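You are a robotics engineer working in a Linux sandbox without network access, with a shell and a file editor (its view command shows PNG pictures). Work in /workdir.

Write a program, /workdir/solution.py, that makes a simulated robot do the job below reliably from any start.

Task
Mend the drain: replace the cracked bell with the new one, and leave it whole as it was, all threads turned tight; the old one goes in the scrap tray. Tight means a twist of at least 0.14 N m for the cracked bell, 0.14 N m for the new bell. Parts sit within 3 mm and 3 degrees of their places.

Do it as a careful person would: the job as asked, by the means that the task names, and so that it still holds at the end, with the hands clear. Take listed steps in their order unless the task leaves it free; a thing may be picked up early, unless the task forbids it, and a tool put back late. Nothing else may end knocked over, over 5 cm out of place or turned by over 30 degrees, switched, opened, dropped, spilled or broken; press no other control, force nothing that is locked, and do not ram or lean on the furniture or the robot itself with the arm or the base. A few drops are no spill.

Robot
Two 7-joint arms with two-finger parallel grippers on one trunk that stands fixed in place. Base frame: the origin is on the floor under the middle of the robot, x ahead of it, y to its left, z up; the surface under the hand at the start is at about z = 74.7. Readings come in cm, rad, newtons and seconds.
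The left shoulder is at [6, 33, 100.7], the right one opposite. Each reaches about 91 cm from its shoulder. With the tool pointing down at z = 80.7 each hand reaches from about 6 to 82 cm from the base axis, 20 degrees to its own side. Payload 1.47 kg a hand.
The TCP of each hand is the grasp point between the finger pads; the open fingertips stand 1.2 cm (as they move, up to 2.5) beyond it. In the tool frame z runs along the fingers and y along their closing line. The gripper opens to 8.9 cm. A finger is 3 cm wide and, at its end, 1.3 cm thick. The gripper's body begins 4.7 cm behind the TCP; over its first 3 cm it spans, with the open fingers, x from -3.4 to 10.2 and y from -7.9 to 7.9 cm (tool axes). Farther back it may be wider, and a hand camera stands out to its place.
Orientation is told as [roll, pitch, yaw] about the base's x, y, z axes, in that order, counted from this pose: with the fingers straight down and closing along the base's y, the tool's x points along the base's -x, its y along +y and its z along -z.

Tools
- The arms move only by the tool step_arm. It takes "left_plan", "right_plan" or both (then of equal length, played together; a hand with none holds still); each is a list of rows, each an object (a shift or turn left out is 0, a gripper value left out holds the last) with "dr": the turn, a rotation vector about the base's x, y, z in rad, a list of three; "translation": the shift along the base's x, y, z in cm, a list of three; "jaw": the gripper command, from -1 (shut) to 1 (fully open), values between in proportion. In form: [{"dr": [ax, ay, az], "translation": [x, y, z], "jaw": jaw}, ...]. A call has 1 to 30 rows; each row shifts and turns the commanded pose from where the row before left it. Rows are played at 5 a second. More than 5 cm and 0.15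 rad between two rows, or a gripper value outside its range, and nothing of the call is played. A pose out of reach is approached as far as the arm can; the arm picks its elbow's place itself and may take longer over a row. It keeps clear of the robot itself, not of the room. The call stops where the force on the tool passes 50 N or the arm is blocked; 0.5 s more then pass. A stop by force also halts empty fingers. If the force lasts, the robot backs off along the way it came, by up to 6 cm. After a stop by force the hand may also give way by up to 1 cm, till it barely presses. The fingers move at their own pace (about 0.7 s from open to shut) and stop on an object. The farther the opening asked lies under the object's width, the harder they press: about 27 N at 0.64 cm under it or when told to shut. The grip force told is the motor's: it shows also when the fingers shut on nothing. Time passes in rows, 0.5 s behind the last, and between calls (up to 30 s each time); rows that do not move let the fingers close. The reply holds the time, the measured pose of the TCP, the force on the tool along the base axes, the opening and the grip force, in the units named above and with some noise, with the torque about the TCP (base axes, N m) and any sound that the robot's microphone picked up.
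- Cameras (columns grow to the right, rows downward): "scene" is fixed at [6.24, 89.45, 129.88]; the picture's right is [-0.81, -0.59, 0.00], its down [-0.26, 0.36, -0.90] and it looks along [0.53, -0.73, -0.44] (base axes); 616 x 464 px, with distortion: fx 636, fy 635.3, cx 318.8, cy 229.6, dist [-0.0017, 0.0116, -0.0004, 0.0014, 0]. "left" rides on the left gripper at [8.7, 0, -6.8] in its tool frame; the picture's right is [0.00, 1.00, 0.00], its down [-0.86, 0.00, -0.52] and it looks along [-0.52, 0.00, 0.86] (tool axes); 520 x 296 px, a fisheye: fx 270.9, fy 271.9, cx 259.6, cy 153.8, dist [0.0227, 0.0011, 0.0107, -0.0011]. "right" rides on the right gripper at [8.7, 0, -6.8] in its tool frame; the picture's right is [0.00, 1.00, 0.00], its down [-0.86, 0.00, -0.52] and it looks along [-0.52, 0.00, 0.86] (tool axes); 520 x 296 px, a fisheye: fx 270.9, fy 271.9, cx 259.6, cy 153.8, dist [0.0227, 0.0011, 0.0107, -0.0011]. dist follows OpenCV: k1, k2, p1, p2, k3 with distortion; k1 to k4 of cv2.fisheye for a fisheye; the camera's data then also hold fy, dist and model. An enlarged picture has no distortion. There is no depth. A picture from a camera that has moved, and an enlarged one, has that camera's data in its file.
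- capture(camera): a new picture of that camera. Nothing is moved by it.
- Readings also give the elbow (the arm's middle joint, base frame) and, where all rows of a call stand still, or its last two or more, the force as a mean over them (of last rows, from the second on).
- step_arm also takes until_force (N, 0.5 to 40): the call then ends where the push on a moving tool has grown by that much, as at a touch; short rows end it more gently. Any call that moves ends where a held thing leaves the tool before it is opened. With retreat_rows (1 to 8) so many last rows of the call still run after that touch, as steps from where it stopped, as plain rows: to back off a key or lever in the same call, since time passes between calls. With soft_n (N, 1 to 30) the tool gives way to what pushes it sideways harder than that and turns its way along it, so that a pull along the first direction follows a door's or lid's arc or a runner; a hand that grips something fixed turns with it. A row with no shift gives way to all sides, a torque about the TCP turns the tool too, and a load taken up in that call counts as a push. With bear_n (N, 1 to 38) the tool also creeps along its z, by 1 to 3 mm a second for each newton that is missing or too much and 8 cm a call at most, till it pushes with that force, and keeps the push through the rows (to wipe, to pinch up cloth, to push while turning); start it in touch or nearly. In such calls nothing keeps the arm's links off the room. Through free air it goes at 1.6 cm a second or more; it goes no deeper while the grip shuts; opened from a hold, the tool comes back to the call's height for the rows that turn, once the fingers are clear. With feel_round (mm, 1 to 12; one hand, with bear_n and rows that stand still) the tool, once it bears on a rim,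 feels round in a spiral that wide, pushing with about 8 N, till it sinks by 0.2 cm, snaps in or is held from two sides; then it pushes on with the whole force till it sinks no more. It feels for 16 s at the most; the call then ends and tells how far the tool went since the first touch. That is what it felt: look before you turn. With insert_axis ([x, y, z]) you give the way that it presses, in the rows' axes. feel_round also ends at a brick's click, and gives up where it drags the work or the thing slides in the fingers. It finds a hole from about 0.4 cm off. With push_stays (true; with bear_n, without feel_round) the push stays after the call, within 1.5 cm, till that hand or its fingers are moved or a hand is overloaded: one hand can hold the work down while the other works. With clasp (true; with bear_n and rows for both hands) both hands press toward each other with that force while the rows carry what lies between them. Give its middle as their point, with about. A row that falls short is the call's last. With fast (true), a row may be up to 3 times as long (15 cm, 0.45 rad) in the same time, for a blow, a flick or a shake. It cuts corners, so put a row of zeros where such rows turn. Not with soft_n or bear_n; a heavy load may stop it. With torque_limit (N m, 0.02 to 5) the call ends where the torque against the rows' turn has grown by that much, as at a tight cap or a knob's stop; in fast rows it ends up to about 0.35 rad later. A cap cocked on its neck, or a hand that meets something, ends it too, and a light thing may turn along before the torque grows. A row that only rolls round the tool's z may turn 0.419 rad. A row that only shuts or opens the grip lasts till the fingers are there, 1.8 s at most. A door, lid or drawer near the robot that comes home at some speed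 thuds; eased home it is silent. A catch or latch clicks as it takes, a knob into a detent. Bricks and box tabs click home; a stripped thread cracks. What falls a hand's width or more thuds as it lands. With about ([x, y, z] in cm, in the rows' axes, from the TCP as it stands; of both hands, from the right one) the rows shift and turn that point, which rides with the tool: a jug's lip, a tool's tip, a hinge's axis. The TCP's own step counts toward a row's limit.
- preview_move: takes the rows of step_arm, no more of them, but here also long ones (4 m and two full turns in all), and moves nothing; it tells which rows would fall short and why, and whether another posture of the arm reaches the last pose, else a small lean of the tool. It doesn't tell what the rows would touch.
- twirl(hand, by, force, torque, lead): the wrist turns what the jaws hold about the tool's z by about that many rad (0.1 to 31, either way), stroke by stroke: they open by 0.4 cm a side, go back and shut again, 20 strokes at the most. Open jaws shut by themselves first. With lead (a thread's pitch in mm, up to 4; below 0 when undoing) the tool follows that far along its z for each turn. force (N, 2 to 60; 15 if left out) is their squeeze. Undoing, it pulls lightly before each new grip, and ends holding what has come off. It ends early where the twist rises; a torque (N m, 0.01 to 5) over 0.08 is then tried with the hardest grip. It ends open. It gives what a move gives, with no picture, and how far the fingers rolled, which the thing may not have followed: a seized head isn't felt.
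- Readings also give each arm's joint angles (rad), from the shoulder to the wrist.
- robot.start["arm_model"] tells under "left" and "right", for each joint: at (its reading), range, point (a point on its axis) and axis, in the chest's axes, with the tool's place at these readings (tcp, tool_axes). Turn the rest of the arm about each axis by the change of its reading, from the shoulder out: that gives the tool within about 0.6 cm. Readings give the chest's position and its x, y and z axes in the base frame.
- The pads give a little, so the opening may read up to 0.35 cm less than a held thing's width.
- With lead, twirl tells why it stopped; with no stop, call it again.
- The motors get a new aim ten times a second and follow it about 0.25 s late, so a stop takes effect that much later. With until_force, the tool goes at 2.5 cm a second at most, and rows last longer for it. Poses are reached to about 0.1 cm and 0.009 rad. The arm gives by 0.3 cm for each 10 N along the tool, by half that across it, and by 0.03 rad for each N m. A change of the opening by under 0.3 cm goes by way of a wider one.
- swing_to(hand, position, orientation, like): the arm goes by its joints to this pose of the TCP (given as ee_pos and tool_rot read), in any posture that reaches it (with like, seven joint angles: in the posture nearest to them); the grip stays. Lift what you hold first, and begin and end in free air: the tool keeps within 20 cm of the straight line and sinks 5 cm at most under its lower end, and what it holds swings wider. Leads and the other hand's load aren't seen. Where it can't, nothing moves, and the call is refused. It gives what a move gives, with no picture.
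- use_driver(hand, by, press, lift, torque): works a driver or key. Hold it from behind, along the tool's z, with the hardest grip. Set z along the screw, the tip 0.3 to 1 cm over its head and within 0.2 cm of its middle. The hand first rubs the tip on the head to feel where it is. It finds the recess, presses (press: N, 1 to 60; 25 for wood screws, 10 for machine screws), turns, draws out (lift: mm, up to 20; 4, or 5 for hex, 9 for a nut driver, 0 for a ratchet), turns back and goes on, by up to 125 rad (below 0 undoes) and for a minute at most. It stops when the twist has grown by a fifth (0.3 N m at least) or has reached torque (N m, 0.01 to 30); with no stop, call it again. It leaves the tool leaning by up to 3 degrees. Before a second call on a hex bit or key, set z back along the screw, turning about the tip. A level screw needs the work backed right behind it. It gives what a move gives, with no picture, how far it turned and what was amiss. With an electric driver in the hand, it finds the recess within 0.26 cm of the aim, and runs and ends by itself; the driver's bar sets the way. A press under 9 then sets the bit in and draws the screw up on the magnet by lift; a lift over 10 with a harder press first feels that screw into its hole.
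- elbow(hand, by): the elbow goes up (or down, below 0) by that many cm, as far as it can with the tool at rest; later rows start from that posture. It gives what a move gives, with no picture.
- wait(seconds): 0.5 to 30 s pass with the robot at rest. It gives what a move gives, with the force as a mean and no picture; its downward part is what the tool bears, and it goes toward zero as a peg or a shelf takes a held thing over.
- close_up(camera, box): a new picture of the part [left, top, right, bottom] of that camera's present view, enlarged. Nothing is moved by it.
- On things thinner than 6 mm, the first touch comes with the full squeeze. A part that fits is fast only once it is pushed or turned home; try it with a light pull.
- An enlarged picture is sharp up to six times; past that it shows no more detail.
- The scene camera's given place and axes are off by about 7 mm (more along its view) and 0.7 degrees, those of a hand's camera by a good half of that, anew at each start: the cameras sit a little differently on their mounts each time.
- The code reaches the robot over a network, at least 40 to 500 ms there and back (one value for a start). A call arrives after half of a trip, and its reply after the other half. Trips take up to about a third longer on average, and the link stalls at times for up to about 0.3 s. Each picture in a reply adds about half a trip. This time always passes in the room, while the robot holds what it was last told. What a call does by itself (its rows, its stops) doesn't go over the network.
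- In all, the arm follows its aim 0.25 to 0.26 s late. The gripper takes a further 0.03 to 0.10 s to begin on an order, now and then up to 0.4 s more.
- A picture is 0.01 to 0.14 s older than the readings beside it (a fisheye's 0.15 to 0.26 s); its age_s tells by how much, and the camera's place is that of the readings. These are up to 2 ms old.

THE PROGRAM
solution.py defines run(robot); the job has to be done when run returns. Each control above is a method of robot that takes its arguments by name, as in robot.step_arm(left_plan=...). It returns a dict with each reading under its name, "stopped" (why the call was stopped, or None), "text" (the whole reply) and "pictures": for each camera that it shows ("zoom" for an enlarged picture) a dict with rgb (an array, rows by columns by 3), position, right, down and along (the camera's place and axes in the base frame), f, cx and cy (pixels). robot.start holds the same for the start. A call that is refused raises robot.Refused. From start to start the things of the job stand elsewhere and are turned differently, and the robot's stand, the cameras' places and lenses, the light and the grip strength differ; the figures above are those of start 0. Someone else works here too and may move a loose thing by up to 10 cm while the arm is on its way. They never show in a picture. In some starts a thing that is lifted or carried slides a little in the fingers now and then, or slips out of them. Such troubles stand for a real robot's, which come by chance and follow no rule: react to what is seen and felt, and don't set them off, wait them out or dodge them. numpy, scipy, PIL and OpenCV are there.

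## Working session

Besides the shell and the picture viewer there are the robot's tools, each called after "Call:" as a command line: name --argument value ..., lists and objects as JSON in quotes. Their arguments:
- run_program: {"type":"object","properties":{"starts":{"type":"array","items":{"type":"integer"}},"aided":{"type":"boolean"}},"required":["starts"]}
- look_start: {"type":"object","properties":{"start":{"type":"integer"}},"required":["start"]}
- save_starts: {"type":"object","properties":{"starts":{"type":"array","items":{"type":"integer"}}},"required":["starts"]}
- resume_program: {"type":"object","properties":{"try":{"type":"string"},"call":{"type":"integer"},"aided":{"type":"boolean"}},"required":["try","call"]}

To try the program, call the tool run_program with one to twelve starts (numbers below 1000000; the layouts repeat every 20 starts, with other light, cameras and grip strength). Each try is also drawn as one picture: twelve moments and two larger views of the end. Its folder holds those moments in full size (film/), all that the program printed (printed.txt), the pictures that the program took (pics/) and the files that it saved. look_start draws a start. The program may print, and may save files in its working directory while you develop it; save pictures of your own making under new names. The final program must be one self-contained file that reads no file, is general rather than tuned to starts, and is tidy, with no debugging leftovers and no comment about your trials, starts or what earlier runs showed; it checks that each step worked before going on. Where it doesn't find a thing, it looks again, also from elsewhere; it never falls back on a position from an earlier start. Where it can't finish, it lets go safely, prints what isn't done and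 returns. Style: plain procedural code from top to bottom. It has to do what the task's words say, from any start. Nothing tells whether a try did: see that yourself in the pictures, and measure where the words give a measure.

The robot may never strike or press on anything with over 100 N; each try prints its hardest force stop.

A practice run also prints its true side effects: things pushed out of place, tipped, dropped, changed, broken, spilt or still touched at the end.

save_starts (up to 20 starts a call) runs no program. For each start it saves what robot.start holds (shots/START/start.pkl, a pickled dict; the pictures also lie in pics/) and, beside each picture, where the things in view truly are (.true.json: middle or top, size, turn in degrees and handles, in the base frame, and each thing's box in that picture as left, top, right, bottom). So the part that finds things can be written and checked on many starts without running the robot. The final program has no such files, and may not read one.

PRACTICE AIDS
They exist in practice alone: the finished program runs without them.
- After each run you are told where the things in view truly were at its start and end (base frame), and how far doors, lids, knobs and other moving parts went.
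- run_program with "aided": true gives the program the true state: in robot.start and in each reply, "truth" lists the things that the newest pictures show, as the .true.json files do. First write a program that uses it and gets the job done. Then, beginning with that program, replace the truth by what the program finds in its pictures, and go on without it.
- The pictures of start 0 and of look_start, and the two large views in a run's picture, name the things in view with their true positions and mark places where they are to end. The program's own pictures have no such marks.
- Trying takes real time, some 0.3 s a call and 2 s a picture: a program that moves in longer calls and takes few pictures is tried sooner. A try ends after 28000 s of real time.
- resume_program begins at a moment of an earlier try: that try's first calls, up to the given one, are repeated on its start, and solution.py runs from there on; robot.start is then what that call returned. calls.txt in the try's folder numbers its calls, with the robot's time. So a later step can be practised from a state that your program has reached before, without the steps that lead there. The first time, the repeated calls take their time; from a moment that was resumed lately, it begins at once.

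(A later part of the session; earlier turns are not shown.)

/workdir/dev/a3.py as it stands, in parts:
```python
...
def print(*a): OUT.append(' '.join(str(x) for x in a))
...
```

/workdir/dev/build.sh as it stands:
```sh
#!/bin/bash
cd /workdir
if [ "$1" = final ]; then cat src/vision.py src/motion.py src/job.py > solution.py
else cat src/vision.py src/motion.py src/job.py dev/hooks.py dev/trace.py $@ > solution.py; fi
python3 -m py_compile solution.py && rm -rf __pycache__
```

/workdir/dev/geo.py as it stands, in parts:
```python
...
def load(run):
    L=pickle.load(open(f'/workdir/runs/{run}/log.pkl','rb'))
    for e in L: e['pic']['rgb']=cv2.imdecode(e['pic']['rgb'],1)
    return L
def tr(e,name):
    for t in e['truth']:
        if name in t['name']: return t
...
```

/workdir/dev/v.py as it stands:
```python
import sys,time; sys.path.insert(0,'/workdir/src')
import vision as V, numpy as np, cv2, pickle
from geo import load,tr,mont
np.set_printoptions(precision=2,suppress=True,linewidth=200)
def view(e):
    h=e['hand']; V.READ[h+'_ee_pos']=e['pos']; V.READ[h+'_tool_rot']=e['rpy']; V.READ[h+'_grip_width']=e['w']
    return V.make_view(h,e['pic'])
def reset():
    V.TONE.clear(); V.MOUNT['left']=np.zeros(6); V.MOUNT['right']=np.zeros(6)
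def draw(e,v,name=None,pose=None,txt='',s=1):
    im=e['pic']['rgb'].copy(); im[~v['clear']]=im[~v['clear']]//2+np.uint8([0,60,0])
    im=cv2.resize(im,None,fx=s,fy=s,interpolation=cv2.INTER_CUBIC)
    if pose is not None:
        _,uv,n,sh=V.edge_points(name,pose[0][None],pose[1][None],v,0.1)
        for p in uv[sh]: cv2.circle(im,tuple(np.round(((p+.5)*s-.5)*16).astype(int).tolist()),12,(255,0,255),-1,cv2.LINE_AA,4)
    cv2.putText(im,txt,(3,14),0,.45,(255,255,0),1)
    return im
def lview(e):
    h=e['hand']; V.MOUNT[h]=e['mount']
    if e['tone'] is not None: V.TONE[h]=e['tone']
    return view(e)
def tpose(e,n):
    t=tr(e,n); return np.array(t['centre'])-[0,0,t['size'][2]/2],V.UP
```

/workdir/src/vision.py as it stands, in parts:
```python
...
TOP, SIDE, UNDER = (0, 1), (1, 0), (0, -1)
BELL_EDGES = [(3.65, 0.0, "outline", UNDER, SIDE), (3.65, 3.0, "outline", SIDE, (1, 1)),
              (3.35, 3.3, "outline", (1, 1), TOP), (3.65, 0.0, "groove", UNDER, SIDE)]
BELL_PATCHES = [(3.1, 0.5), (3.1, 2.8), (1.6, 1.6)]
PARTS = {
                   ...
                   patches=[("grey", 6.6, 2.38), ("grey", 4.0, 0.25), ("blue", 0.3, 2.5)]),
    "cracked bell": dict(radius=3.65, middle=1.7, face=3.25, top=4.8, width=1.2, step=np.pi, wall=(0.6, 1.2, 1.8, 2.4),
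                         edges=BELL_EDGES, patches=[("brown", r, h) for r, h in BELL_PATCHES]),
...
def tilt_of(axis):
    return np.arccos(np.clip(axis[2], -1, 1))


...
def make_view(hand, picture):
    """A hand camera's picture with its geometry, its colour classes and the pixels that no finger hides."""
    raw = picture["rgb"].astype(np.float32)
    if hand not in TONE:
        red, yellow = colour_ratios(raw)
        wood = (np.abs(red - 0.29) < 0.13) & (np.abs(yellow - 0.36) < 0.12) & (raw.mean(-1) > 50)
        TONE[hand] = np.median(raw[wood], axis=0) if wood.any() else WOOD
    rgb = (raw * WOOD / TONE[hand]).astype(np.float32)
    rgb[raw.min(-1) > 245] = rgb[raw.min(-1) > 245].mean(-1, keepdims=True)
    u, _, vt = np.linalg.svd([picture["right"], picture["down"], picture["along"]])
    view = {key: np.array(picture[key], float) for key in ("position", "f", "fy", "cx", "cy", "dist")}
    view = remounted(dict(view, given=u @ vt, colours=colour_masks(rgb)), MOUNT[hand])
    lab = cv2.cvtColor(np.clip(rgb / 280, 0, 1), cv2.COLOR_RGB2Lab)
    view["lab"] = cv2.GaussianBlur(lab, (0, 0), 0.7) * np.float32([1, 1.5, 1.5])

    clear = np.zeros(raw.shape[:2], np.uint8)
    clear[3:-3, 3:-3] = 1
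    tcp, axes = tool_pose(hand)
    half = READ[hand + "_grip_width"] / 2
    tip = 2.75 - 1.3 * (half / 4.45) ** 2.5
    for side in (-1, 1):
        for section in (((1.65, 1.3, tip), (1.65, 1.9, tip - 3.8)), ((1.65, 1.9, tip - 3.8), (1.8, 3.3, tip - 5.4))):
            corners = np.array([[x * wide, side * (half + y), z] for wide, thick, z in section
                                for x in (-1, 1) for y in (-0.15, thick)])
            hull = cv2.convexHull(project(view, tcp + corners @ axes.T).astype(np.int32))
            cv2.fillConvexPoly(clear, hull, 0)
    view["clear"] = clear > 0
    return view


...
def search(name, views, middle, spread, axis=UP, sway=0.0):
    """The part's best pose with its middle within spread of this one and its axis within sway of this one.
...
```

View /tmp/a.png

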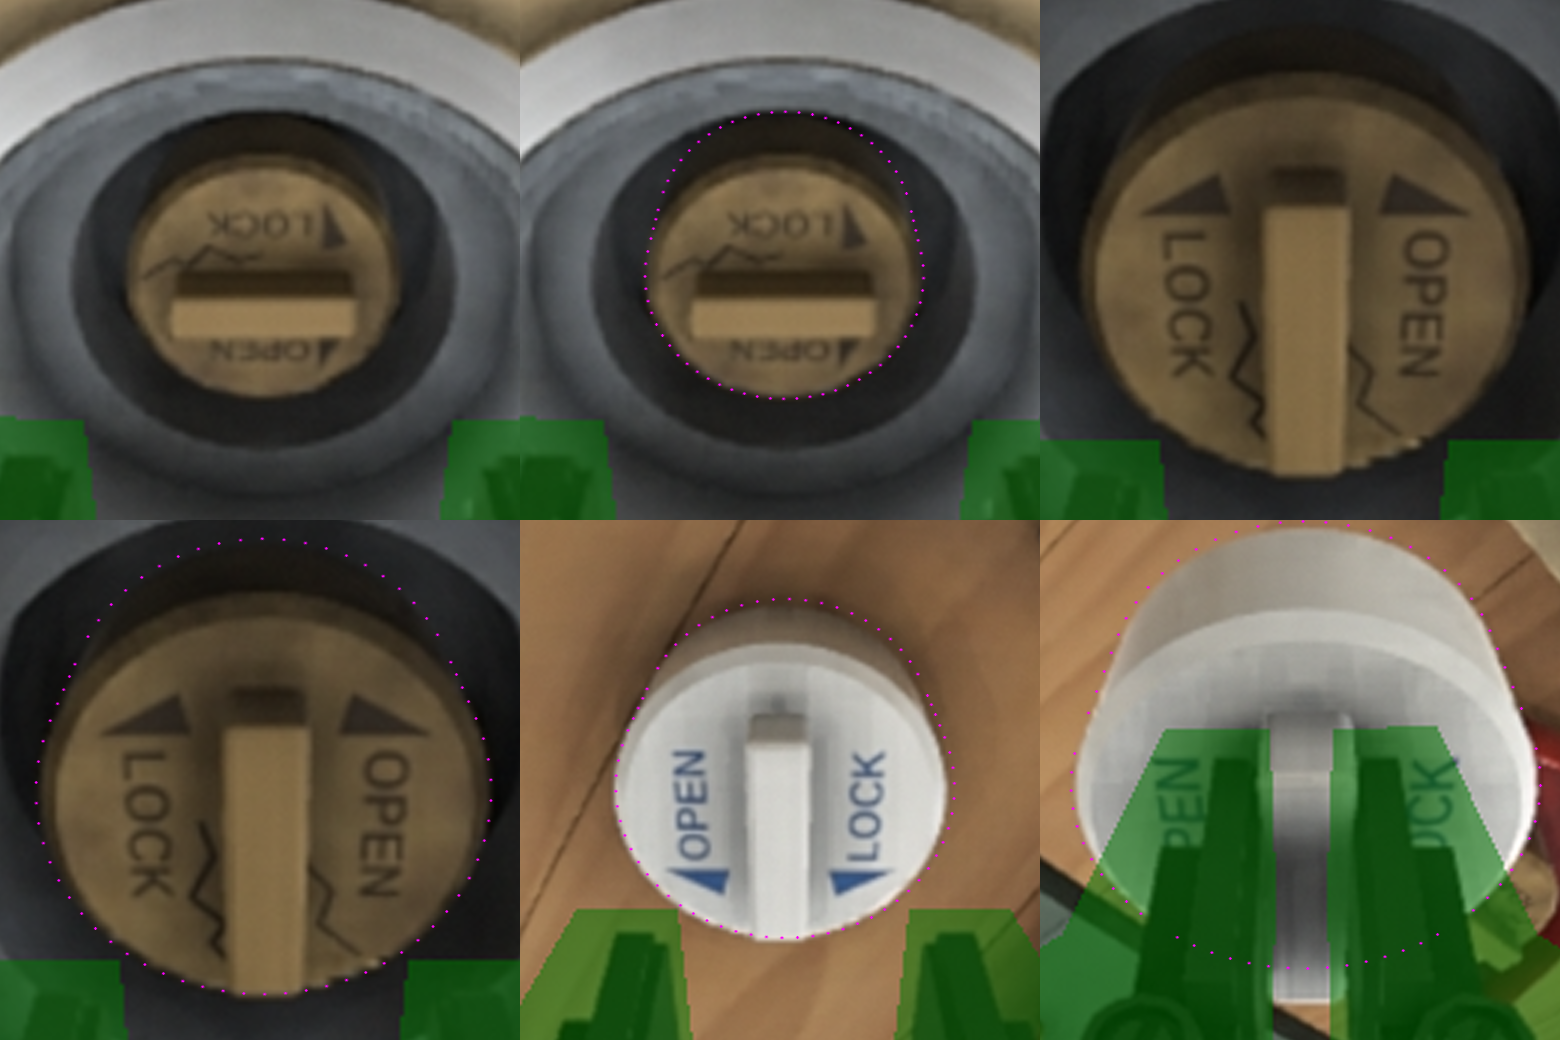

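```bash
cd /workdir/src; python3 - <<'E'
s=open('vision.py').read()
a=s.index('BELL_EDGES = '); b=s.index('BELL_PATCHES = ')
s=s[:a]+'''BELL_EDGES = [(3.65, 0.0, "ridge", UNDER, SIDE), (3.65, 3.0, "ridge", SIDE, (1, 1)), (3.35, 3.3, "ridge", (1, 1), TOP)]
'''+s[b:]
s=s.replace("(((1.65, 1.3, tip), (1.65, 1.9, tip - 3.8)), ((1.65, 1.9, tip - 3.8), (1.8, 3.3, tip - 5.4)))","(((1.6, 1.15, tip), (1.6, 1.6, tip - 3.8)), ((1.6, 1.6, tip - 3.8), (1.8, 3.3, tip - 5.4)))")
open('vision.py','w').write(s)
E
cd ../dev; cat > t11.py <<'E'
from v import *
L=load('012_start7'); M=load('009_start7')
es=[e for e in L if 'cracked' in e['tag']][:2]
for e in M:
    if e['hand']=='right' and 'bell' in e['tag']: e['mount']=es[0]['mount']; e['tone']=es[0]['tone']; es.append(e)
for e in es:
    n='cracked bell' if 'cracked' in e['tag'] else 'new bell'
    if not tr(e,n): continue
    v=lview(e); p=tpose(e,n); sway=0.15 if e['w']<2 else 0
    q,s=V.search(n,[v],p[0]+[0,0,1.7],[1,1,1],V.UP,sway); print(e['tag'],q[0]-p[0]-[0,.08,-.04],'%.1f %.2f'%(np.degrees(V.tilt_of(q[1])),s))
E
python3 t11.py
```

```text
find cracked bell [ 0.17 -0.01 -0.31] 0.0 0.74
grasp cracked bell [ 0.02 -0.13 -0.19] 0.0 0.73
cracked bell high [ 0.01 -0.12 -0.15] 0.0 0.73
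cracked bell near [ 0.01 -0.11 -0.22] 0.0 0.75
cracked bell at [ 0.01 -0.15 -0.14] 0.0 0.52
cracked bell gripped [ 0.02 -0.14 -0.15] 0.3 0.61
cracked bell lifted [ 0.17  0.01 -0.1 ] 0.5 0.65
cracked bell lifted [ 0.15 -0.02 -0.11] 0.3 0.72
cracked bell carried [ 0.18  0.03 -0.19] 0.4 0.76
cracked bell carried [ 0.14  0.06 -0.15] 0.4 0.68
cracked bell carried [ 0.15 -0.02 -0.15] 0.3 0.65
cracked bell carried [ 0.21 -0.04 -0.17] 0.4 0.61
cracked bell carried [ 0.15 -0.05 -0.24] 0.2 0.63
cracked bell lowered [ 0.19 -0.03 -0.16] 0.2 0.62
cracked bell lowered [ 0.17 -0.04 -0.16] 0.2 0.70
cracked bell down [ 0.14  0.01 -0.13] 0.3 0.69
cracked bell released [ 0.12  0.01 -0.13] 0.0 0.67
cracked bell left [ 0.07  0.02 -0.18] 0.0 0.59
new bell high [ 0.07 -0.15 -0.25] 0.0 0.66
new bell near [ 0.02 -0.26 -0.25] 0.0 0.75
new bell at [ 0.06 -0.06 -0.12] 0.0 0.61
new bell gripped [ 0.06 -0.2  -0.12] 0.4 0.64
new bell lifted [ 0.09 -0.13 -0.11] 0.3 0.63
new bell lifted [ 0.11 -0.17 -0.12] 0.3 0.69
new bell lifted [ 0.1  -0.08 -0.13] 0.3 0.72
new bell carried [ 0.15 -0.11 -0.16] 0.6 0.76
new bell carried [ 0.14 -0.05 -0.12] 0.4 0.74
new bell carried [ 0.12 -0.08 -0.08] 0.3 0.64
new bell carried [ 0.18  0.03 -0.15] 0.4 0.68
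new bell lowered [ 0.14 -0.03 -0.09] 0.7 0.64
new bell lowered [ 0.19 -0.03 -0.14] 0.6 0.64
new bell down [ 0.17  0.01 -0.13] 0.2 0.66
new bell released [ 0.02 -0.12 -0.15] 0.0 0.43
new bell left [ 0.03 -0.11 -0.18] 0.0 0.75
```

```bash
cd /workdir/src; sed -i 's/BELL_EDGES = .*/BELL_EDGES = [(3.6, 0.0, "ridge", UNDER, SIDE), (3.6, 3.0, "ridge", SIDE, (1, 1)), (3.3, 3.3, "ridge", (1, 1), TOP)]/; s/dict(radius=3.65/dict(radius=3.6/' vision.py; cd ../dev; python3 t11.py | awk 'NR%3==1'; ./build.sh
```

```text
find cracked bell [-0.02 -0.01  0.03] 0.0 0.74
cracked bell near [0.01 0.01 0.  ] 0.0 0.74
cracked bell lifted [0.07 0.   0.04] 0.7 0.63
cracked bell carried [ 0.04  0.05 -0.01] 0.6 0.68
cracked bell carried [ 0.05 -0.05 -0.11] 0.4 0.63
cracked bell down [0.04 0.01 0.01] 0.5 0.67
new bell high [ 0.01 -0.05  0.08] 0.0 0.66
new bell gripped [ 0.01 -0.11  0.01] 0.6 0.64
new bell lifted [0.04 0.01 0.  ] 0.4 0.72
new bell carried [ 0.01 -0.06  0.05] 0.5 0.65
new bell lowered [ 0.09 -0.03 -0.01] 0.8 0.65
new bell left [0.03 0.   0.12] 0.0 0.75
```

Call:
run_program --starts '[7,9]' --aided true

```text
start 7: the program ran to its end; ended at 318 s after 251 calls; force stops 0; side effects: none; picture: runs/013_start7/film.png
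truly, at the start (base frame, cm): strainer basket middle [40.0, 10.0, 85.2], turned -90.0 degrees; slotted drain cover middle [40.0, 10.0, 87.9], turned -90.0 degrees; new bell middle [36.6, -10.3, 77.1], turned 121.0 degrees; trap scrap top [54.4, -11.9, 75.1], turned -72.0 degrees; scrap tray middle [54.4, -11.9, 76.2], turned -72.0 degrees; round bean tin middle [35.0, 46.0, 75.8], turned -90.0 degrees; leaflet middle [70.7, 23.2, 88.0], turned -106.0 degrees; brass finial middle [36.0, -38.5, 75.7], turned 90.0 degrees; brass finial middle [42.5, -38.5, 75.7], turned 90.0 degrees; brass finial middle [29.5, -38.5, 75.7], turned 90.0 degrees; brass finial middle [49.0, -38.5, 75.7], turned 90.0 degrees
truly, at the end (base frame, cm): strainer basket middle [40.1, 10.0, 85.2], turned -90.0 degrees; slotted drain cover middle [40.0, 9.9, 87.9], turned -90.0 degrees; cracked bell middle [54.0, -12.3, 77.5], turned 0.0 degrees; trap scrap top [54.4, -11.9, 75.1], turned -72.0 degrees; brass finial middle [29.5, -38.5, 75.7], turned 90.0 degrees; brass finial middle [36.0, -38.5, 75.7], turned 90.0 degrees; brass finial middle [42.5, -38.5, 75.7], turned 90.0 degrees; brass finial middle [49.0, -38.5, 75.7], turned 90.0 degrees; scrap tray middle [54.4, -11.9, 76.2], turned -72.0 degrees; leaflet middle [70.7, 23.2, 88.0], turned -106.0 degrees; square wooden plate middle [33.5, -51.5, 76.6], turned -90.0 degrees; shelf rest middle [41.5, -51.5, 75.4], turned -90.0 degrees; square wooden plate middle [49.5, -51.5, 76.6], turned -90.0 degrees
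truly, parts that move: green gift box right inner wall turns from 90 (shut) to 0 (open) degrees: 0 at the start, 0 to 0 on the way, 0 at the end; green gift box right wall top turns from 90 (shut) to 0 (open) degrees: 0 at the start, 0 to 0 on the way, 0 at the end; green gift box right outer wall turns from 90 (shut) to 0 (open) degrees: -0 at the start, -0 to -0 on the way, -0 at the end; green gift box right back ear turns from 90 (shut) to 0 (open) degrees: 0 at the start, 0 to 0 on the way, 0 at the end; green gift box right lid wing turns from 90 (shut) to 0 (open) degrees: 0 at the start, 0 to 0 on the way, 0 at the end; green gift box right front ear turns from 90 (shut) to 0 (open) degrees: -0 at the start, -0 to -0 on the way, -0 at the end; green gift box front wall turns from 90 (shut) to 0 (open) degrees: 0 at the start, 0 to 0 on the way, 0 at the end; green gift box back wall turns from 90 (shut) to 0 (open) degrees: -0 at the start, -0 to -0 on the way, -0 at the end
The drain is mended.

start 9: the program ran to its end; ended at 385 s after 278 calls; force stops 0; side effects: none; picture: runs/013_start9/film.png
truly, at the start (base frame, cm): strainer basket middle [40.0, 10.0, 85.2], turned -90.0 degrees; slotted drain cover middle [40.0, 10.0, 87.9], turned -90.0 degrees; new bell middle [32.5, -14.3, 77.1], turned -155.0 degrees; trap scrap top [61.6, -10.5, 75.1], turned -109.0 degrees; leaflet middle [70.5, 31.0, 88.0], turned -107.0 degrees; round bean tin middle [35.0, 46.0, 75.8], turned -90.0 degrees; brass finial middle [36.0, -38.5, 75.7], turned 90.0 degrees; brass finial middle [29.5, -38.5, 75.7], turned 90.0 degrees; brass finial middle [42.5, -38.5, 75.7], turned 90.0 degrees
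truly, at the end (base frame, cm): strainer basket middle [40.1, 9.9, 85.2], turned -90.0 degrees; slotted drain cover middle [40.1, 9.9, 87.9], turned -90.0 degrees; cracked bell middle [60.5, -9.9, 77.5], turned 0.0 degrees; trap scrap top [61.6, -10.5, 75.1], turned -109.0 degrees; brass finial middle [29.5, -38.5, 75.7], turned 90.0 degrees; brass finial middle [36.0, -38.5, 75.7], turned 90.0 degrees; brass finial middle [42.5, -38.5, 75.7], turned 90.0 degrees; brass finial middle [49.0, -38.5, 75.7], turned 90.0 degrees; square wooden plate middle [33.5, -51.5, 76.6], turned -90.0 degrees; scrap tray middle [61.6, -10.5, 76.2], turned -109.0 degrees; shelf rest middle [41.5, -51.5, 75.4], turned -90.0 degrees; leaflet middle [70.5, 31.0, 88.0], turned -107.0 degrees; square wooden plate middle [49.5, -51.5, 76.6], turned -90.0 degrees
truly, parts that move: green gift box right inner wall turns from 90 (shut) to 0 (open) degrees: 0 at the start, 0 to 0 on the way, 0 at the end; green gift box right wall top turns from 90 (shut) to 0 (open) degrees: 0 at the start, 0 to 0 on the way, 0 at the end; green gift box right outer wall turns from 90 (shut) to 0 (open) degrees: -0 at the start, -0 to -0 on the way, -0 at the end; green gift box right back ear turns from 90 (shut) to 0 (open) degrees: 0 at the start, 0 to 0 on the way, 0 at the end; green gift box right lid wing turns from 90 (shut) to 0 (open) degrees: 0 at the start, 0 to 0 on the way, 0 at the end; green gift box right front ear turns from 90 (shut) to 0 (open) degrees: -0 at the start, -0 to -0 on the way, -0 at the end; green gift box back wall turns from 90 (shut) to 0 (open) degrees: -0 at the start, -0 to -0 on the way, -0 at the end; green gift box front wall turns from 90 (shut) to 0 (open) degrees: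 0 at the start, 0 to 0 on the way, 0 at the end
The drain is mended.
```

```bash
cd /workdir; awk '/> fit_new_bell/,/< fit_new_bell/' runs/013_start9/out.txt | grep -v '^ pic' | cut -c1-260; awk '/> put_back/,0' runs/013_start9/out.txt | grep -E 'hold|^<|^>|err' | cut -c1-170
```

```text
> fit_new_bell 
> find new bell
  #146 r 9  t 202.1 [29.17, -12.92, 100.64] [0.0, -0.004, 0.002] F [0.3, 0.4, -0.8] Tz -0.04 w 3.4 
 search new bell 1 v spread [18.0, 18.0, 0.5] sway 0.00 -> [ 32.62 -14.25  74.82] tilt 0.0 score 0.64 err [0.12 0.05 0.12] ttilt 0 tyaw -155.0
< find ok
> grasp new bell
 bar 24.0 110
  #149 r 20  t 209.0 [32.4, -14.21, 96.51] [0.0, -0.002, -2.729] F [-0.6, -1.0, -0.7] Tz -0.02 w 3.4 
  #150 r 4  t 210.5 [32.63, -14.28, 86.53] [-0.002, 0.0, -2.721] F [0.0, 0.4, 0.1] Tz -0.01 w 3.4 
 search new bell 1 v spread [1.0, 1.0, 1.0] sway 0.15 -> [ 32.59 -14.23  74.66] tilt 0.6 score 0.73 err [ 0.12  0.09 -0.04] ttilt 0 tyaw -155.0
 bar 25.5 123
  #153 r 2  t 213.7 [32.59, -13.94, 81.53] [0.007, -0.01, -2.698] F [0.0, -0.3, 1.3] Tz 0.01 w 3.4 
 search new bell 1 v spread [1.0, 1.0, 1.0] sway 0.15 -> [ 32.6  -14.23  74.63] tilt 0.4 score 0.79 err [ 0.12  0.09 -0.07] ttilt 0 tyaw -155.0
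  #156 r 1  t 216.6 [32.68, -14.28, 81.29] [-0.002, -0.009, -2.696] F [0.7, 0.2, 0.4] Tz 0.02 w 3.4 
  #157 r 7 {'until_force': 3} t 218.4 [32.69, -14.34, 80.37] [-0.002, -0.009, -2.696] F [0.4, 1.1, -0.3] Tz -0.01 w 3.4 
  #158 r 1  t 219.4 [32.71, -14.31, 80.6] [-0.002, -0.009, -2.696] F [0.8, 1.3, -0.2] Tz -0.01 w 3.4 
  #159 r 1  t 220.7 [32.71, -14.3, 80.6] [-0.002, -0.009, -2.696] F [0.3, 0.7, -1.2] Tz 0.0 w 1.19 
< grasp ok
> carry 
  #160 r 8  t 223.0 [32.6, -14.44, 95.49] [-0.002, -0.009, -2.696] F [-0.4, -0.2, -0.9] Tz -0.01 w 1.19 
 search new bell 1 v spread [0.9, 0.9, 0.9] sway 0.15 -> [ 32.55 -14.42  89.59] tilt 0.3 score 0.64 err [ 0.06  0.08 -0.01] ttilt 0 tyaw -155.0
 hold True [ 0.06 -0.    5.9 ] [-0. -0. -1.] 180.0
  #163 r 20  t 229.8 [40.26, 10.26, 95.43] [0.002, -0.003, 0.026] F [-0.5, 0.5, -0.7] Tz 0.02 w 1.19 
< carry True
> lower 
  #164 r 4  t 231.4 [40.27, 10.22, 89.27] [0.002, -0.003, 0.024] F [0.6, 0.0, -0.1] Tz 0.02 w 1.19 
 search new bell 1 v spread [0.9, 0.9, 0.9] sway 0.15 -> [40.46 10.31 83.38] tilt 0.4 score 0.63 err [ 0.14  0.11 -0.02] ttilt 0 tyaw 1.0
 hold True [-0.18  0.09  5.89] [ 0.  0. -1.] 180.0
  #167 r 6 {'until_force': 4} t 235.4 [39.9, 9.91, 86.38] [-0.009, 0.002, 0.025] F [-0.1, 0.1, -0.3] Tz -0.02 w 1.19 
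 search new bell 1 v spread [0.9, 0.9, 0.9] sway 0.15 -> [40.06  9.97 80.53] tilt 0.5 score 0.73 err [0.05 0.09 0.03] ttilt 1 tyaw 1.0
 hold True [-0.16  0.1   5.9 ] [ 0. -0. -1.] 180.0
  #170 r 2 {'until_force': 4} t 238.6 [39.92, 9.94, 85.86] [-0.002, 0.005, 0.025] F [0.3, 0.4, -0.6] Tz -0.02 w 1.19 
  #171 r 7 {'until_force': 3} t 240.2 [39.92, 9.98, 85.22] [0.003, 0.004, 0.026] F [0.0, 2.5, -1.0] Tz 0.01 w 1.19 
< lower 0.02
 twist 0.025 {'left': np.float64(-1.472346550235315e-16), 'right': np.float64(0.02599399978366887)}
  #174 r 29 {'bear_n': 4, 'torque_limit': 0.25, 'about': [0.13055354161902244, 0.11637356218228945, -5.898487829828625]} t 248.7 [40.01, 10.09, 84.88] [-0.005, 0.003, -1.552] F [0.2, 0.9, 0.3] Tz 0.05 w 1.19 ['stopped in row 24 (right hand): the torque grew by
 twist 0.095 {'left': np.float64(-1.472346550235315e-16), 'right': np.float64(-1.5519925002315227)}
  #177 r 1  t 252.2 [40.01, 10.09, 84.88] [-0.005, 0.004, -1.55] F [-0.3, 0.0, 0.2] Tz 0.03 w 3.41 
  #178 r 4  t 253.8 [40.18, 10.09, 91.97] [-0.005, 0.004, -1.55] F [-0.9, -0.3, 0.1] Tz 0.02 w 3.41 
< fit_new_bell True
> put_back basket
> find basket
 search basket 1 v spread [18.0, 18.0, 0.5] sway 0.00 -> [31.09 33.05 74.67] tilt 0.0 score 0.84 err [-0.01  0.05 -0.03] ttilt 0 tyaw -90.0
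< find ok
> grasp basket
 search basket 1 v spread [1.0, 1.0, 1.0] sway 0.15 -> [31.05 33.04 74.74] tilt 0.1 score 0.84 err [-0.05  0.05  0.04] ttilt 0 tyaw -90.0
 search basket 1 v spread [1.0, 1.0, 1.0] sway 0.15 -> [31.03 33.04 74.75] tilt 0.1 score 0.80 err [-0.07  0.04  0.05] ttilt 0 tyaw -90.0
< grasp ok
> carry 
 search basket 1 v spread [0.9, 0.9, 0.9] sway 0.15 -> [30.82 33.24 89.67] tilt 0.5 score 0.75 err [-0.08  0.13  0.07] ttilt 0 tyaw -90.0
 hold True [-0.03  0.11  2.99] [ 0.01 -0.01 -1.  ] 0.1
< carry True
> lower 
 search basket 1 v spread [0.9, 0.9, 0.9] sway 0.15 -> [39.93  9.97 87.91] tilt 0.5 score 0.76 err [-0.07  0.08  0.01] ttilt 1 tyaw -90.0
 hold True [-0.08  0.09  2.99] [ 0.01 -0.   -1.  ] 0.0
 search basket 1 v spread [0.9, 0.9, 0.9] sway 0.15 -> [39.97 10.32 85.18] tilt 0.4 score 0.76 err [-0.12  0.12  0.08] ttilt 0 tyaw -90.0
 hold True [-0.03  0.09  3.  ] [ 0.   -0.01 -1.  ] 0.1
< lower -0.03
 search basket 1 v spread [0.6, 0.6, 0.6] sway 0.00 -> [40.05 10.02 83.89] tilt 0.0 score 0.84 err [-0.05  0.12 -0.01] ttilt 0 tyaw -90.0
< put_back True
> put_back cover
> find cover
 search cover 1 v spread [18.0, 18.0, 0.5] sway 0.00 -> [50.05 33.05 74.6 ] tilt 0.0 score 0.88 err [ 0.05  0.05 -0.1 ] ttilt 0 tyaw -87.0
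< find ok
> grasp cover
 search cover 1 v spread [1.0, 1.0, 1.0] sway 0.15 -> [49.97 33.06 74.74] tilt 0.3 score 0.82 err [-0.04  0.06  0.04] ttilt 0 tyaw -87.0
 search cover 1 v spread [1.0, 1.0, 1.0] sway 0.15 -> [49.96 33.06 74.75] tilt 0.5 score 0.78 err [-0.05  0.06  0.05] ttilt 0 tyaw -87.0
< grasp ok
> carry 
 search cover 1 v spread [0.9, 0.9, 0.9] sway 0.15 -> [50.01 33.06 89.64] tilt 0.7 score 0.78 err [-0.1   0.06  0.04] ttilt 0 tyaw -87.0
 hold True [0.04 0.12 2.92] [ 0.   -0.01 -1.  ] 3.1
< carry True
> lower 
 search cover 1 v spread [0.9, 0.9, 0.9] sway 0.15 -> [40.13 10.23 89.41] tilt 0.1 score 0.75 err [-0.07  0.13  0.11] ttilt 1 tyaw -86.0
 hold True [0.03 0.09 3.18] [ 0.01 -0.   -1.  ] 7.0
 search cover 1 v spread [0.9, 0.9, 0.9] sway 0.15 -> [39.89 10.09 87.94] tilt 0.4 score 0.73 err [0.   0.09 0.14] ttilt 1 tyaw -86.0
 hold True [0.02 0.09 3.12] [-0. -0. -1.] 6.9
< lower 0.14
 search cover 1 v spread [0.6, 0.6, 0.6] sway 0.00 -> [40.15  9.99 86.65] tilt 0.0 score 0.60 err [ 0.05 -0.01 -0.05] ttilt 0 tyaw -86.0
> find cover
 search cover 1 v spread [1.0, 1.0, 1.0] sway 0.00 -> [39.69 10.08 87.68] tilt 0.0 score 0.60 err [-0.41  0.08  0.98] ttilt 0 tyaw -86.0
< find ok
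> grasp cover
 search cover 1 v spread [1.0, 1.0, 1.0] sway 0.00 -> [40.13 10.03 86.68] tilt 0.0 score 0.63 err [ 0.03  0.03 -0.02] ttilt 0 tyaw -86.0
 search cover 1 v spread [1.0, 1.0, 1.0] sway 0.00 -> [39.87 10.1  87.13] tilt 0.0 score 0.58 err [-0.23  0.1   0.43] ttilt 0 tyaw -86.0
< grasp ok
> carry 
 search cover 1 v spread [0.9, 0.9, 0.9] sway 0.15 -> [40.04 10.1  89.67] tilt 1.0 score 0.77 err [-0.08  0.1   0.07] ttilt 0 tyaw -86.0
 hold True [0.04 0.08 2.95] [ 0.02 -0.   -1.  ] 4.3
< carry True
> lower 
 search cover 1 v spread [0.9, 0.9, 0.9] sway 0.15 -> [39.95 10.06 89.49] tilt 0.3 score 0.76 err [-0.06  0.05 -0.01] ttilt 1 tyaw -90.0
 hold True [0.03 0.08 2.99] [ 0.02 -0.   -1.  ] 4.2
 search cover 1 v spread [0.9, 0.9, 0.9] sway 0.15 -> [39.99 10.16 87.81] tilt 0.6 score 0.70 err [-0.1   0.15  0.01] ttilt 1 tyaw -90.0
 hold True [0.03 0.1  2.98] [ 0.01 -0.   -1.  ] 4.2
< lower 0.08
 search cover 1 v spread [0.6, 0.6, 0.6] sway 0.00 -> [40.06  9.93 86.66] tilt 0.0 score 0.67 err [-0.04  0.03 -0.04] ttilt 0 tyaw -90.0
< put_back True
```

View /workdir/runs/013_start9/film.png

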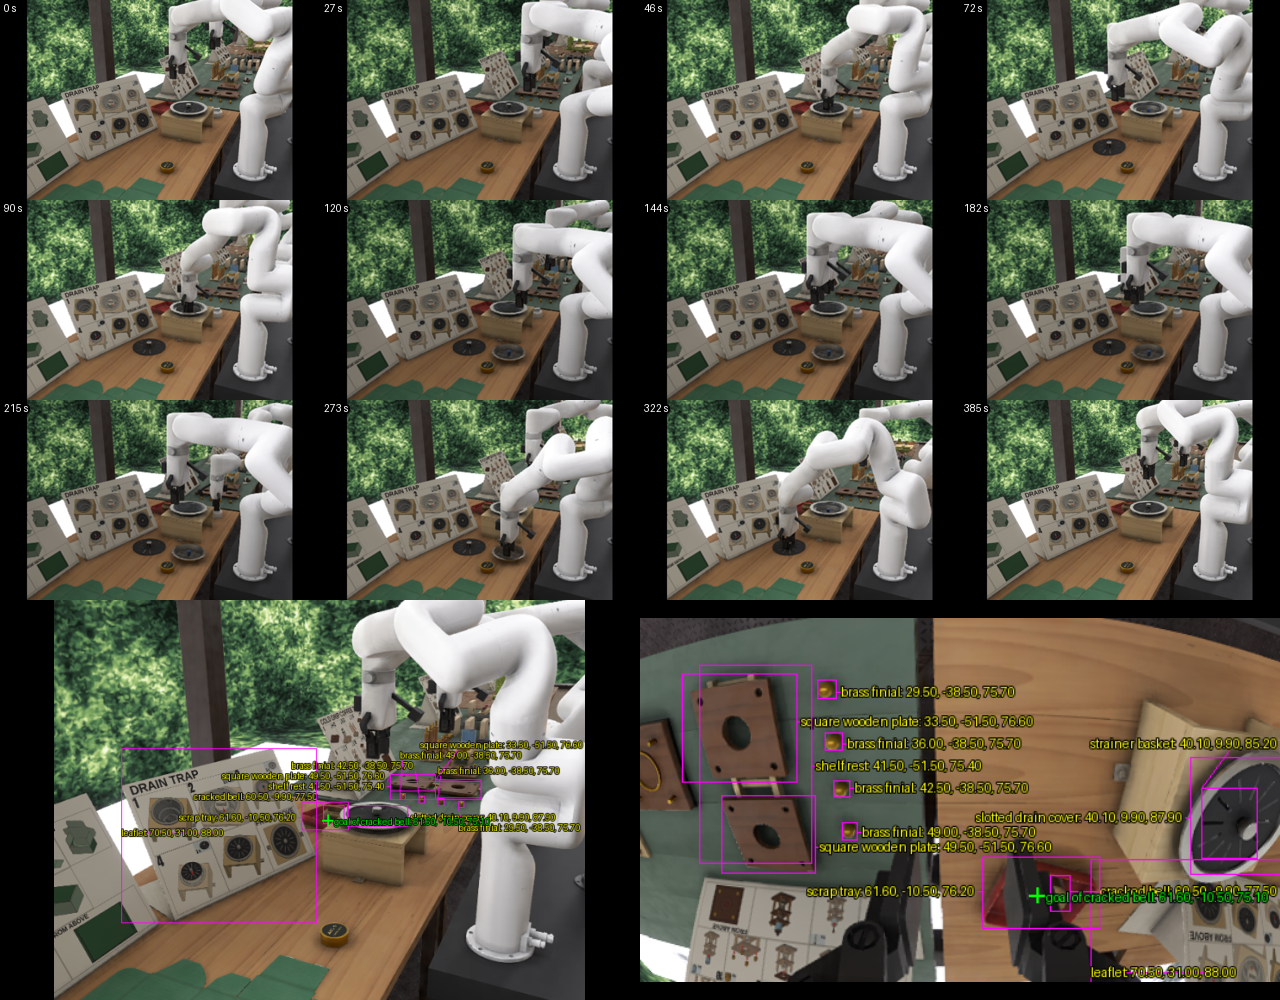

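```bash
cd /workdir; awk '/> grasp cracked/,/> carry/' runs/013_start7/out.txt | grep '#' | tail -5 | cut -c1-200; grep -n 'bear_n' runs/013_start7/out.txt | cut -c1-600;  sed -n '125,130p' runs/013_start7/calls.txt | cut -c1-150
```

```text
  #121 r 7 {'until_force': 3} t 144.9 [40.11, 10.02, 84.67] [0.003, -0.004, -1.548] F [0.6, -0.2, -0.1] Tz 0.02 w 3.36 
  #122 r 1  t 145.7 [40.03, 9.99, 84.9] [0.003, -0.004, -1.548] F [-0.1, -0.6, -0.2] Tz 0.04 w 3.36 
  #123 r 1  t 146.9 [40.0, 10.02, 84.85] [0.002, -0.005, -1.546] F [-2.3, -0.7, 0.0] Tz 0.05 w 1.22 
  #124 r 17 {'torque_limit': 0.8} t 150.9 [40.06, 10.01, 85.18] [-0.003, -0.001, 0.152] F [-0.4, 0.2, 0.0] Tz -0.01 w 1.22 
  #125 r 4 {'until_force': 6} t 152.3 [40.1, 10.06, 86.75] [-0.003, -0.002, 0.148] F [-0.1, -0.1, -0.5] Tz 0.02 w 1.22 
256:  #179 r 29 {'bear_n': 4, 'torque_limit': 0.25, 'about': [-0.010624427299106287, 0.0131676114829542, -6.00294788103281]} t 230.4 [40.0, 10.0, 84.91] [-0.002, 0.0, -1.555] F [0.4, 0.8, 0.0] Tz 0.13 w 1.2 ['stopped in row 25 (right hand): the torque grew by the amount asked; the commanded pose is now the measured one']
125 152.3 s step_arm
126 153.9 s step_arm
127 155.0 s wait
128 155.1 s capture
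129 158.3 s step_arm
130 159.4 s wait
```

```bash
cd /workdir/dev; cat > q1.py <<'E'
import numpy as np
def run(robot):
    def st(a,**k):
        r=robot.step_arm(right_plan=[{'dr':[0,0,a]}],**k)
        T=np.mean([r['right_ft_torque'][2]]+[robot.wait(seconds=.5)['right_ft_torque'][2] for _ in range(2)])
        ex=[l[:90] for l in r['text'].split('\n') if not l.startswith(('left_','right_','chest','clock','left joints','right joints')) and 'changed by as much' not in l]
        out.append('%.3f:%.2f'%(r['right_tool_rot'][2],T)+(' w%.2f'%r['right_grip_width'] if abs(r['right_grip_width']-1.2)>.05 else '')+(str(ex) if ex else '')); return T
    out=[]; st(0)
    for i in range(10): st(.01)
    for i in range(10): st(.05)
    print('undo',*out); out=[]
    for i in range(10): st(-.05)
    for i in range(30):
        if abs(st(-.012))>.3: break
    print('do',*out); out=[]
    for i in range(14): st(.012)
    print('undo',*out); out=[]
    for i in range(45):
        if abs(st(-.015))>1.2: break
    print('hard',*out)
E
cp q1.py ../solution.py
```

```text
(no output)
```

Call:
resume_program --try "013_start7" --call 123

```text
start 7: the program ran to its end; ended at 436 s after 288 calls; force stops 0; side effects: trap bell old is still touched; picture: runs/014_start7/film.png
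truly, at the start (base frame, cm): strainer basket middle [40.0, 10.0, 85.2], turned -90.0 degrees; slotted drain cover middle [40.0, 10.0, 87.9], turned -90.0 degrees; new bell middle [36.6, -10.3, 77.1], turned 121.0 degrees; trap scrap top [54.4, -11.9, 75.1], turned -72.0 degrees; scrap tray middle [54.4, -11.9, 76.2], turned -72.0 degrees; round bean tin middle [35.0, 46.0, 75.8], turned -90.0 degrees; leaflet middle [70.7, 23.2, 88.0], turned -106.0 degrees; brass finial middle [36.0, -38.5, 75.7], turned 90.0 degrees; brass finial middle [42.5, -38.5, 75.7], turned 90.0 degrees; brass finial middle [29.5, -38.5, 75.7], turned 90.0 degrees; brass finial middle [49.0, -38.5, 75.7], turned 90.0 degrees
truly, at the end (base frame, cm): strainer basket middle [31.0, 33.0, 76.0], turned -89.0 degrees; slotted drain cover middle [49.0, 33.9, 75.9], turned -90.0 degrees; new bell middle [36.6, -10.3, 77.1], turned 121.0 degrees; cracked bell middle [40.0, 10.0, 81.4], turned -90.0 degrees; trap scrap top [54.4, -11.9, 75.1], turned -72.0 degrees; scrap tray middle [54.4, -11.9, 76.2], turned -72.0 degrees; round bean tin middle [35.0, 46.0, 75.8], turned -90.0 degrees; leaflet middle [70.7, 23.2, 88.0], turned -106.0 degrees; green gift box right inner wall middle [37.0, 57.9, 74.8], turned to 0.0 degrees (shut 90.0, open 0.0); green gift box right wall top middle [37.0, 61.3, 74.8], turned to 0.0 degrees (shut 90.0, open 0.0); green gift box right outer wall middle [37.0, 64.7, 74.8], turned to -0.0 degrees (shut 90.0, open 0.0); green gift box right front ear middle [28.3, 65.7, 74.8], turned to -0.0 degrees (shut 90.0, open 0.0); green gift box right back ear middle [45.6, 65.7, 74.8], turned to 0.0 degrees (shut 90.0, open 0.0); green gift box right lid wing middle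 [54.6, 66.4, 74.8], turned to 0.0 degrees (shut 90.0, open 0.0)
truly, parts that move: green gift box right inner wall turns from 90 (shut) to 0 (open) degrees: 0 at the start, 0 to 0 on the way, 0 at the end; green gift box right wall top turns from 90 (shut) to 0 (open) degrees: 0 at the start, 0 to 0 on the way, 0 at the end; green gift box right outer wall turns from 90 (shut) to 0 (open) degrees: -0 at the start, -0 to -0 on the way, -0 at the end; green gift box right back ear turns from 90 (shut) to 0 (open) degrees: 0 at the start, 0 to 0 on the way, 0 at the end; green gift box right lid wing turns from 90 (shut) to 0 (open) degrees: 0 at the start, 0 to 0 on the way, 0 at the end; green gift box right front ear turns from 90 (shut) to 0 (open) degrees: -0 at the start, -0 to -0 on the way, -0 at the end
undo -1.552:-0.12 -1.539:-0.15 -1.532:-0.13 -1.518:-0.18 -1.513:-0.15 -1.499:-0.16 -1.494:-0.15 -1.480:-0.17 -1.475:-0.14 -1.463:-0.16 -1.454:-0.16 -1.403:-0.13 -1.353:-0.10 -1.304:-0.10 -1.251:-0.09 -1.196:-0.06 -1.147:-0.05 -1.099:-0.03 -1.049:-0.03 -0.998:-0.06 -0.951:-0.05
do -0.993:0.01 -1.046:0.01 -1.089:0.02 -1.140:0.05 -1.192:0.07 -1.241:0.09 -1.290:0.10 -1.337:0.10 -1.385:0.11 -1.442:0.12 -1.453:0.14 -1.466:0.15 -1.477:0.15 -1.489:0.16 -1.499:0.15 -1.513:0.15 -1.527:0.15 -1.539:0.15 -1.543:0.15 -1.555:0.15 -1.574:0.15 -1.579:0.25 -1.585:0.61
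undo -1.583:0.36 -1.578:0.13 -1.569:-0.10 -1.558:-0.15 -1.550:-0.14 -1.534:-0.13 -1.520:-0.15 -1.509:-0.17 -1.499:-0.15 -1.484:-0.18 -1.475:-0.14 -1.463:-0.17 -1.449:-0.15 -1.435:-0.15
hard -1.441:0.11 -1.456:0.12 -1.466:0.16 -1.487:0.13 -1.498:0.15 -1.518:0.11 -1.533:0.15 -1.545:0.16 -1.564:0.15 -1.574:0.16 -1.581:0.48 -1.588:0.67 -1.599:0.76 w1.26 -1.616:0.73 w1.35 -1.635:0.77 w1.39 -1.646:0.77 w1.46 -1.665:0.80 w1.50 -1.676:0.80 w1.49 -1.695:0.82 w1.54 -1.705:0.84 w1.59 -1.726:0.83 w1.68 -1.737:0.84 w1.74 -1.754:0.88 w1.76 -1.768:0.89 w1.79 -1.782:0.90 w1.83 -1.796:0.88 w1.92 -1.810:0.95 w1.95 -1.824:0.92 w2.01 -1.838:0.99 w2.04 -1.852:1.00 w2.08 -1.864:1.02 w2.17 -1.876:1.02 w2.17 -1.894:1.07 w2.27 -1.904:1.08 w2.29 -1.923:1.14 w2.37 -1.937:1.16 w2.41 -1.953:1.18 w2.49 -1.963:1.24 w2.54
```

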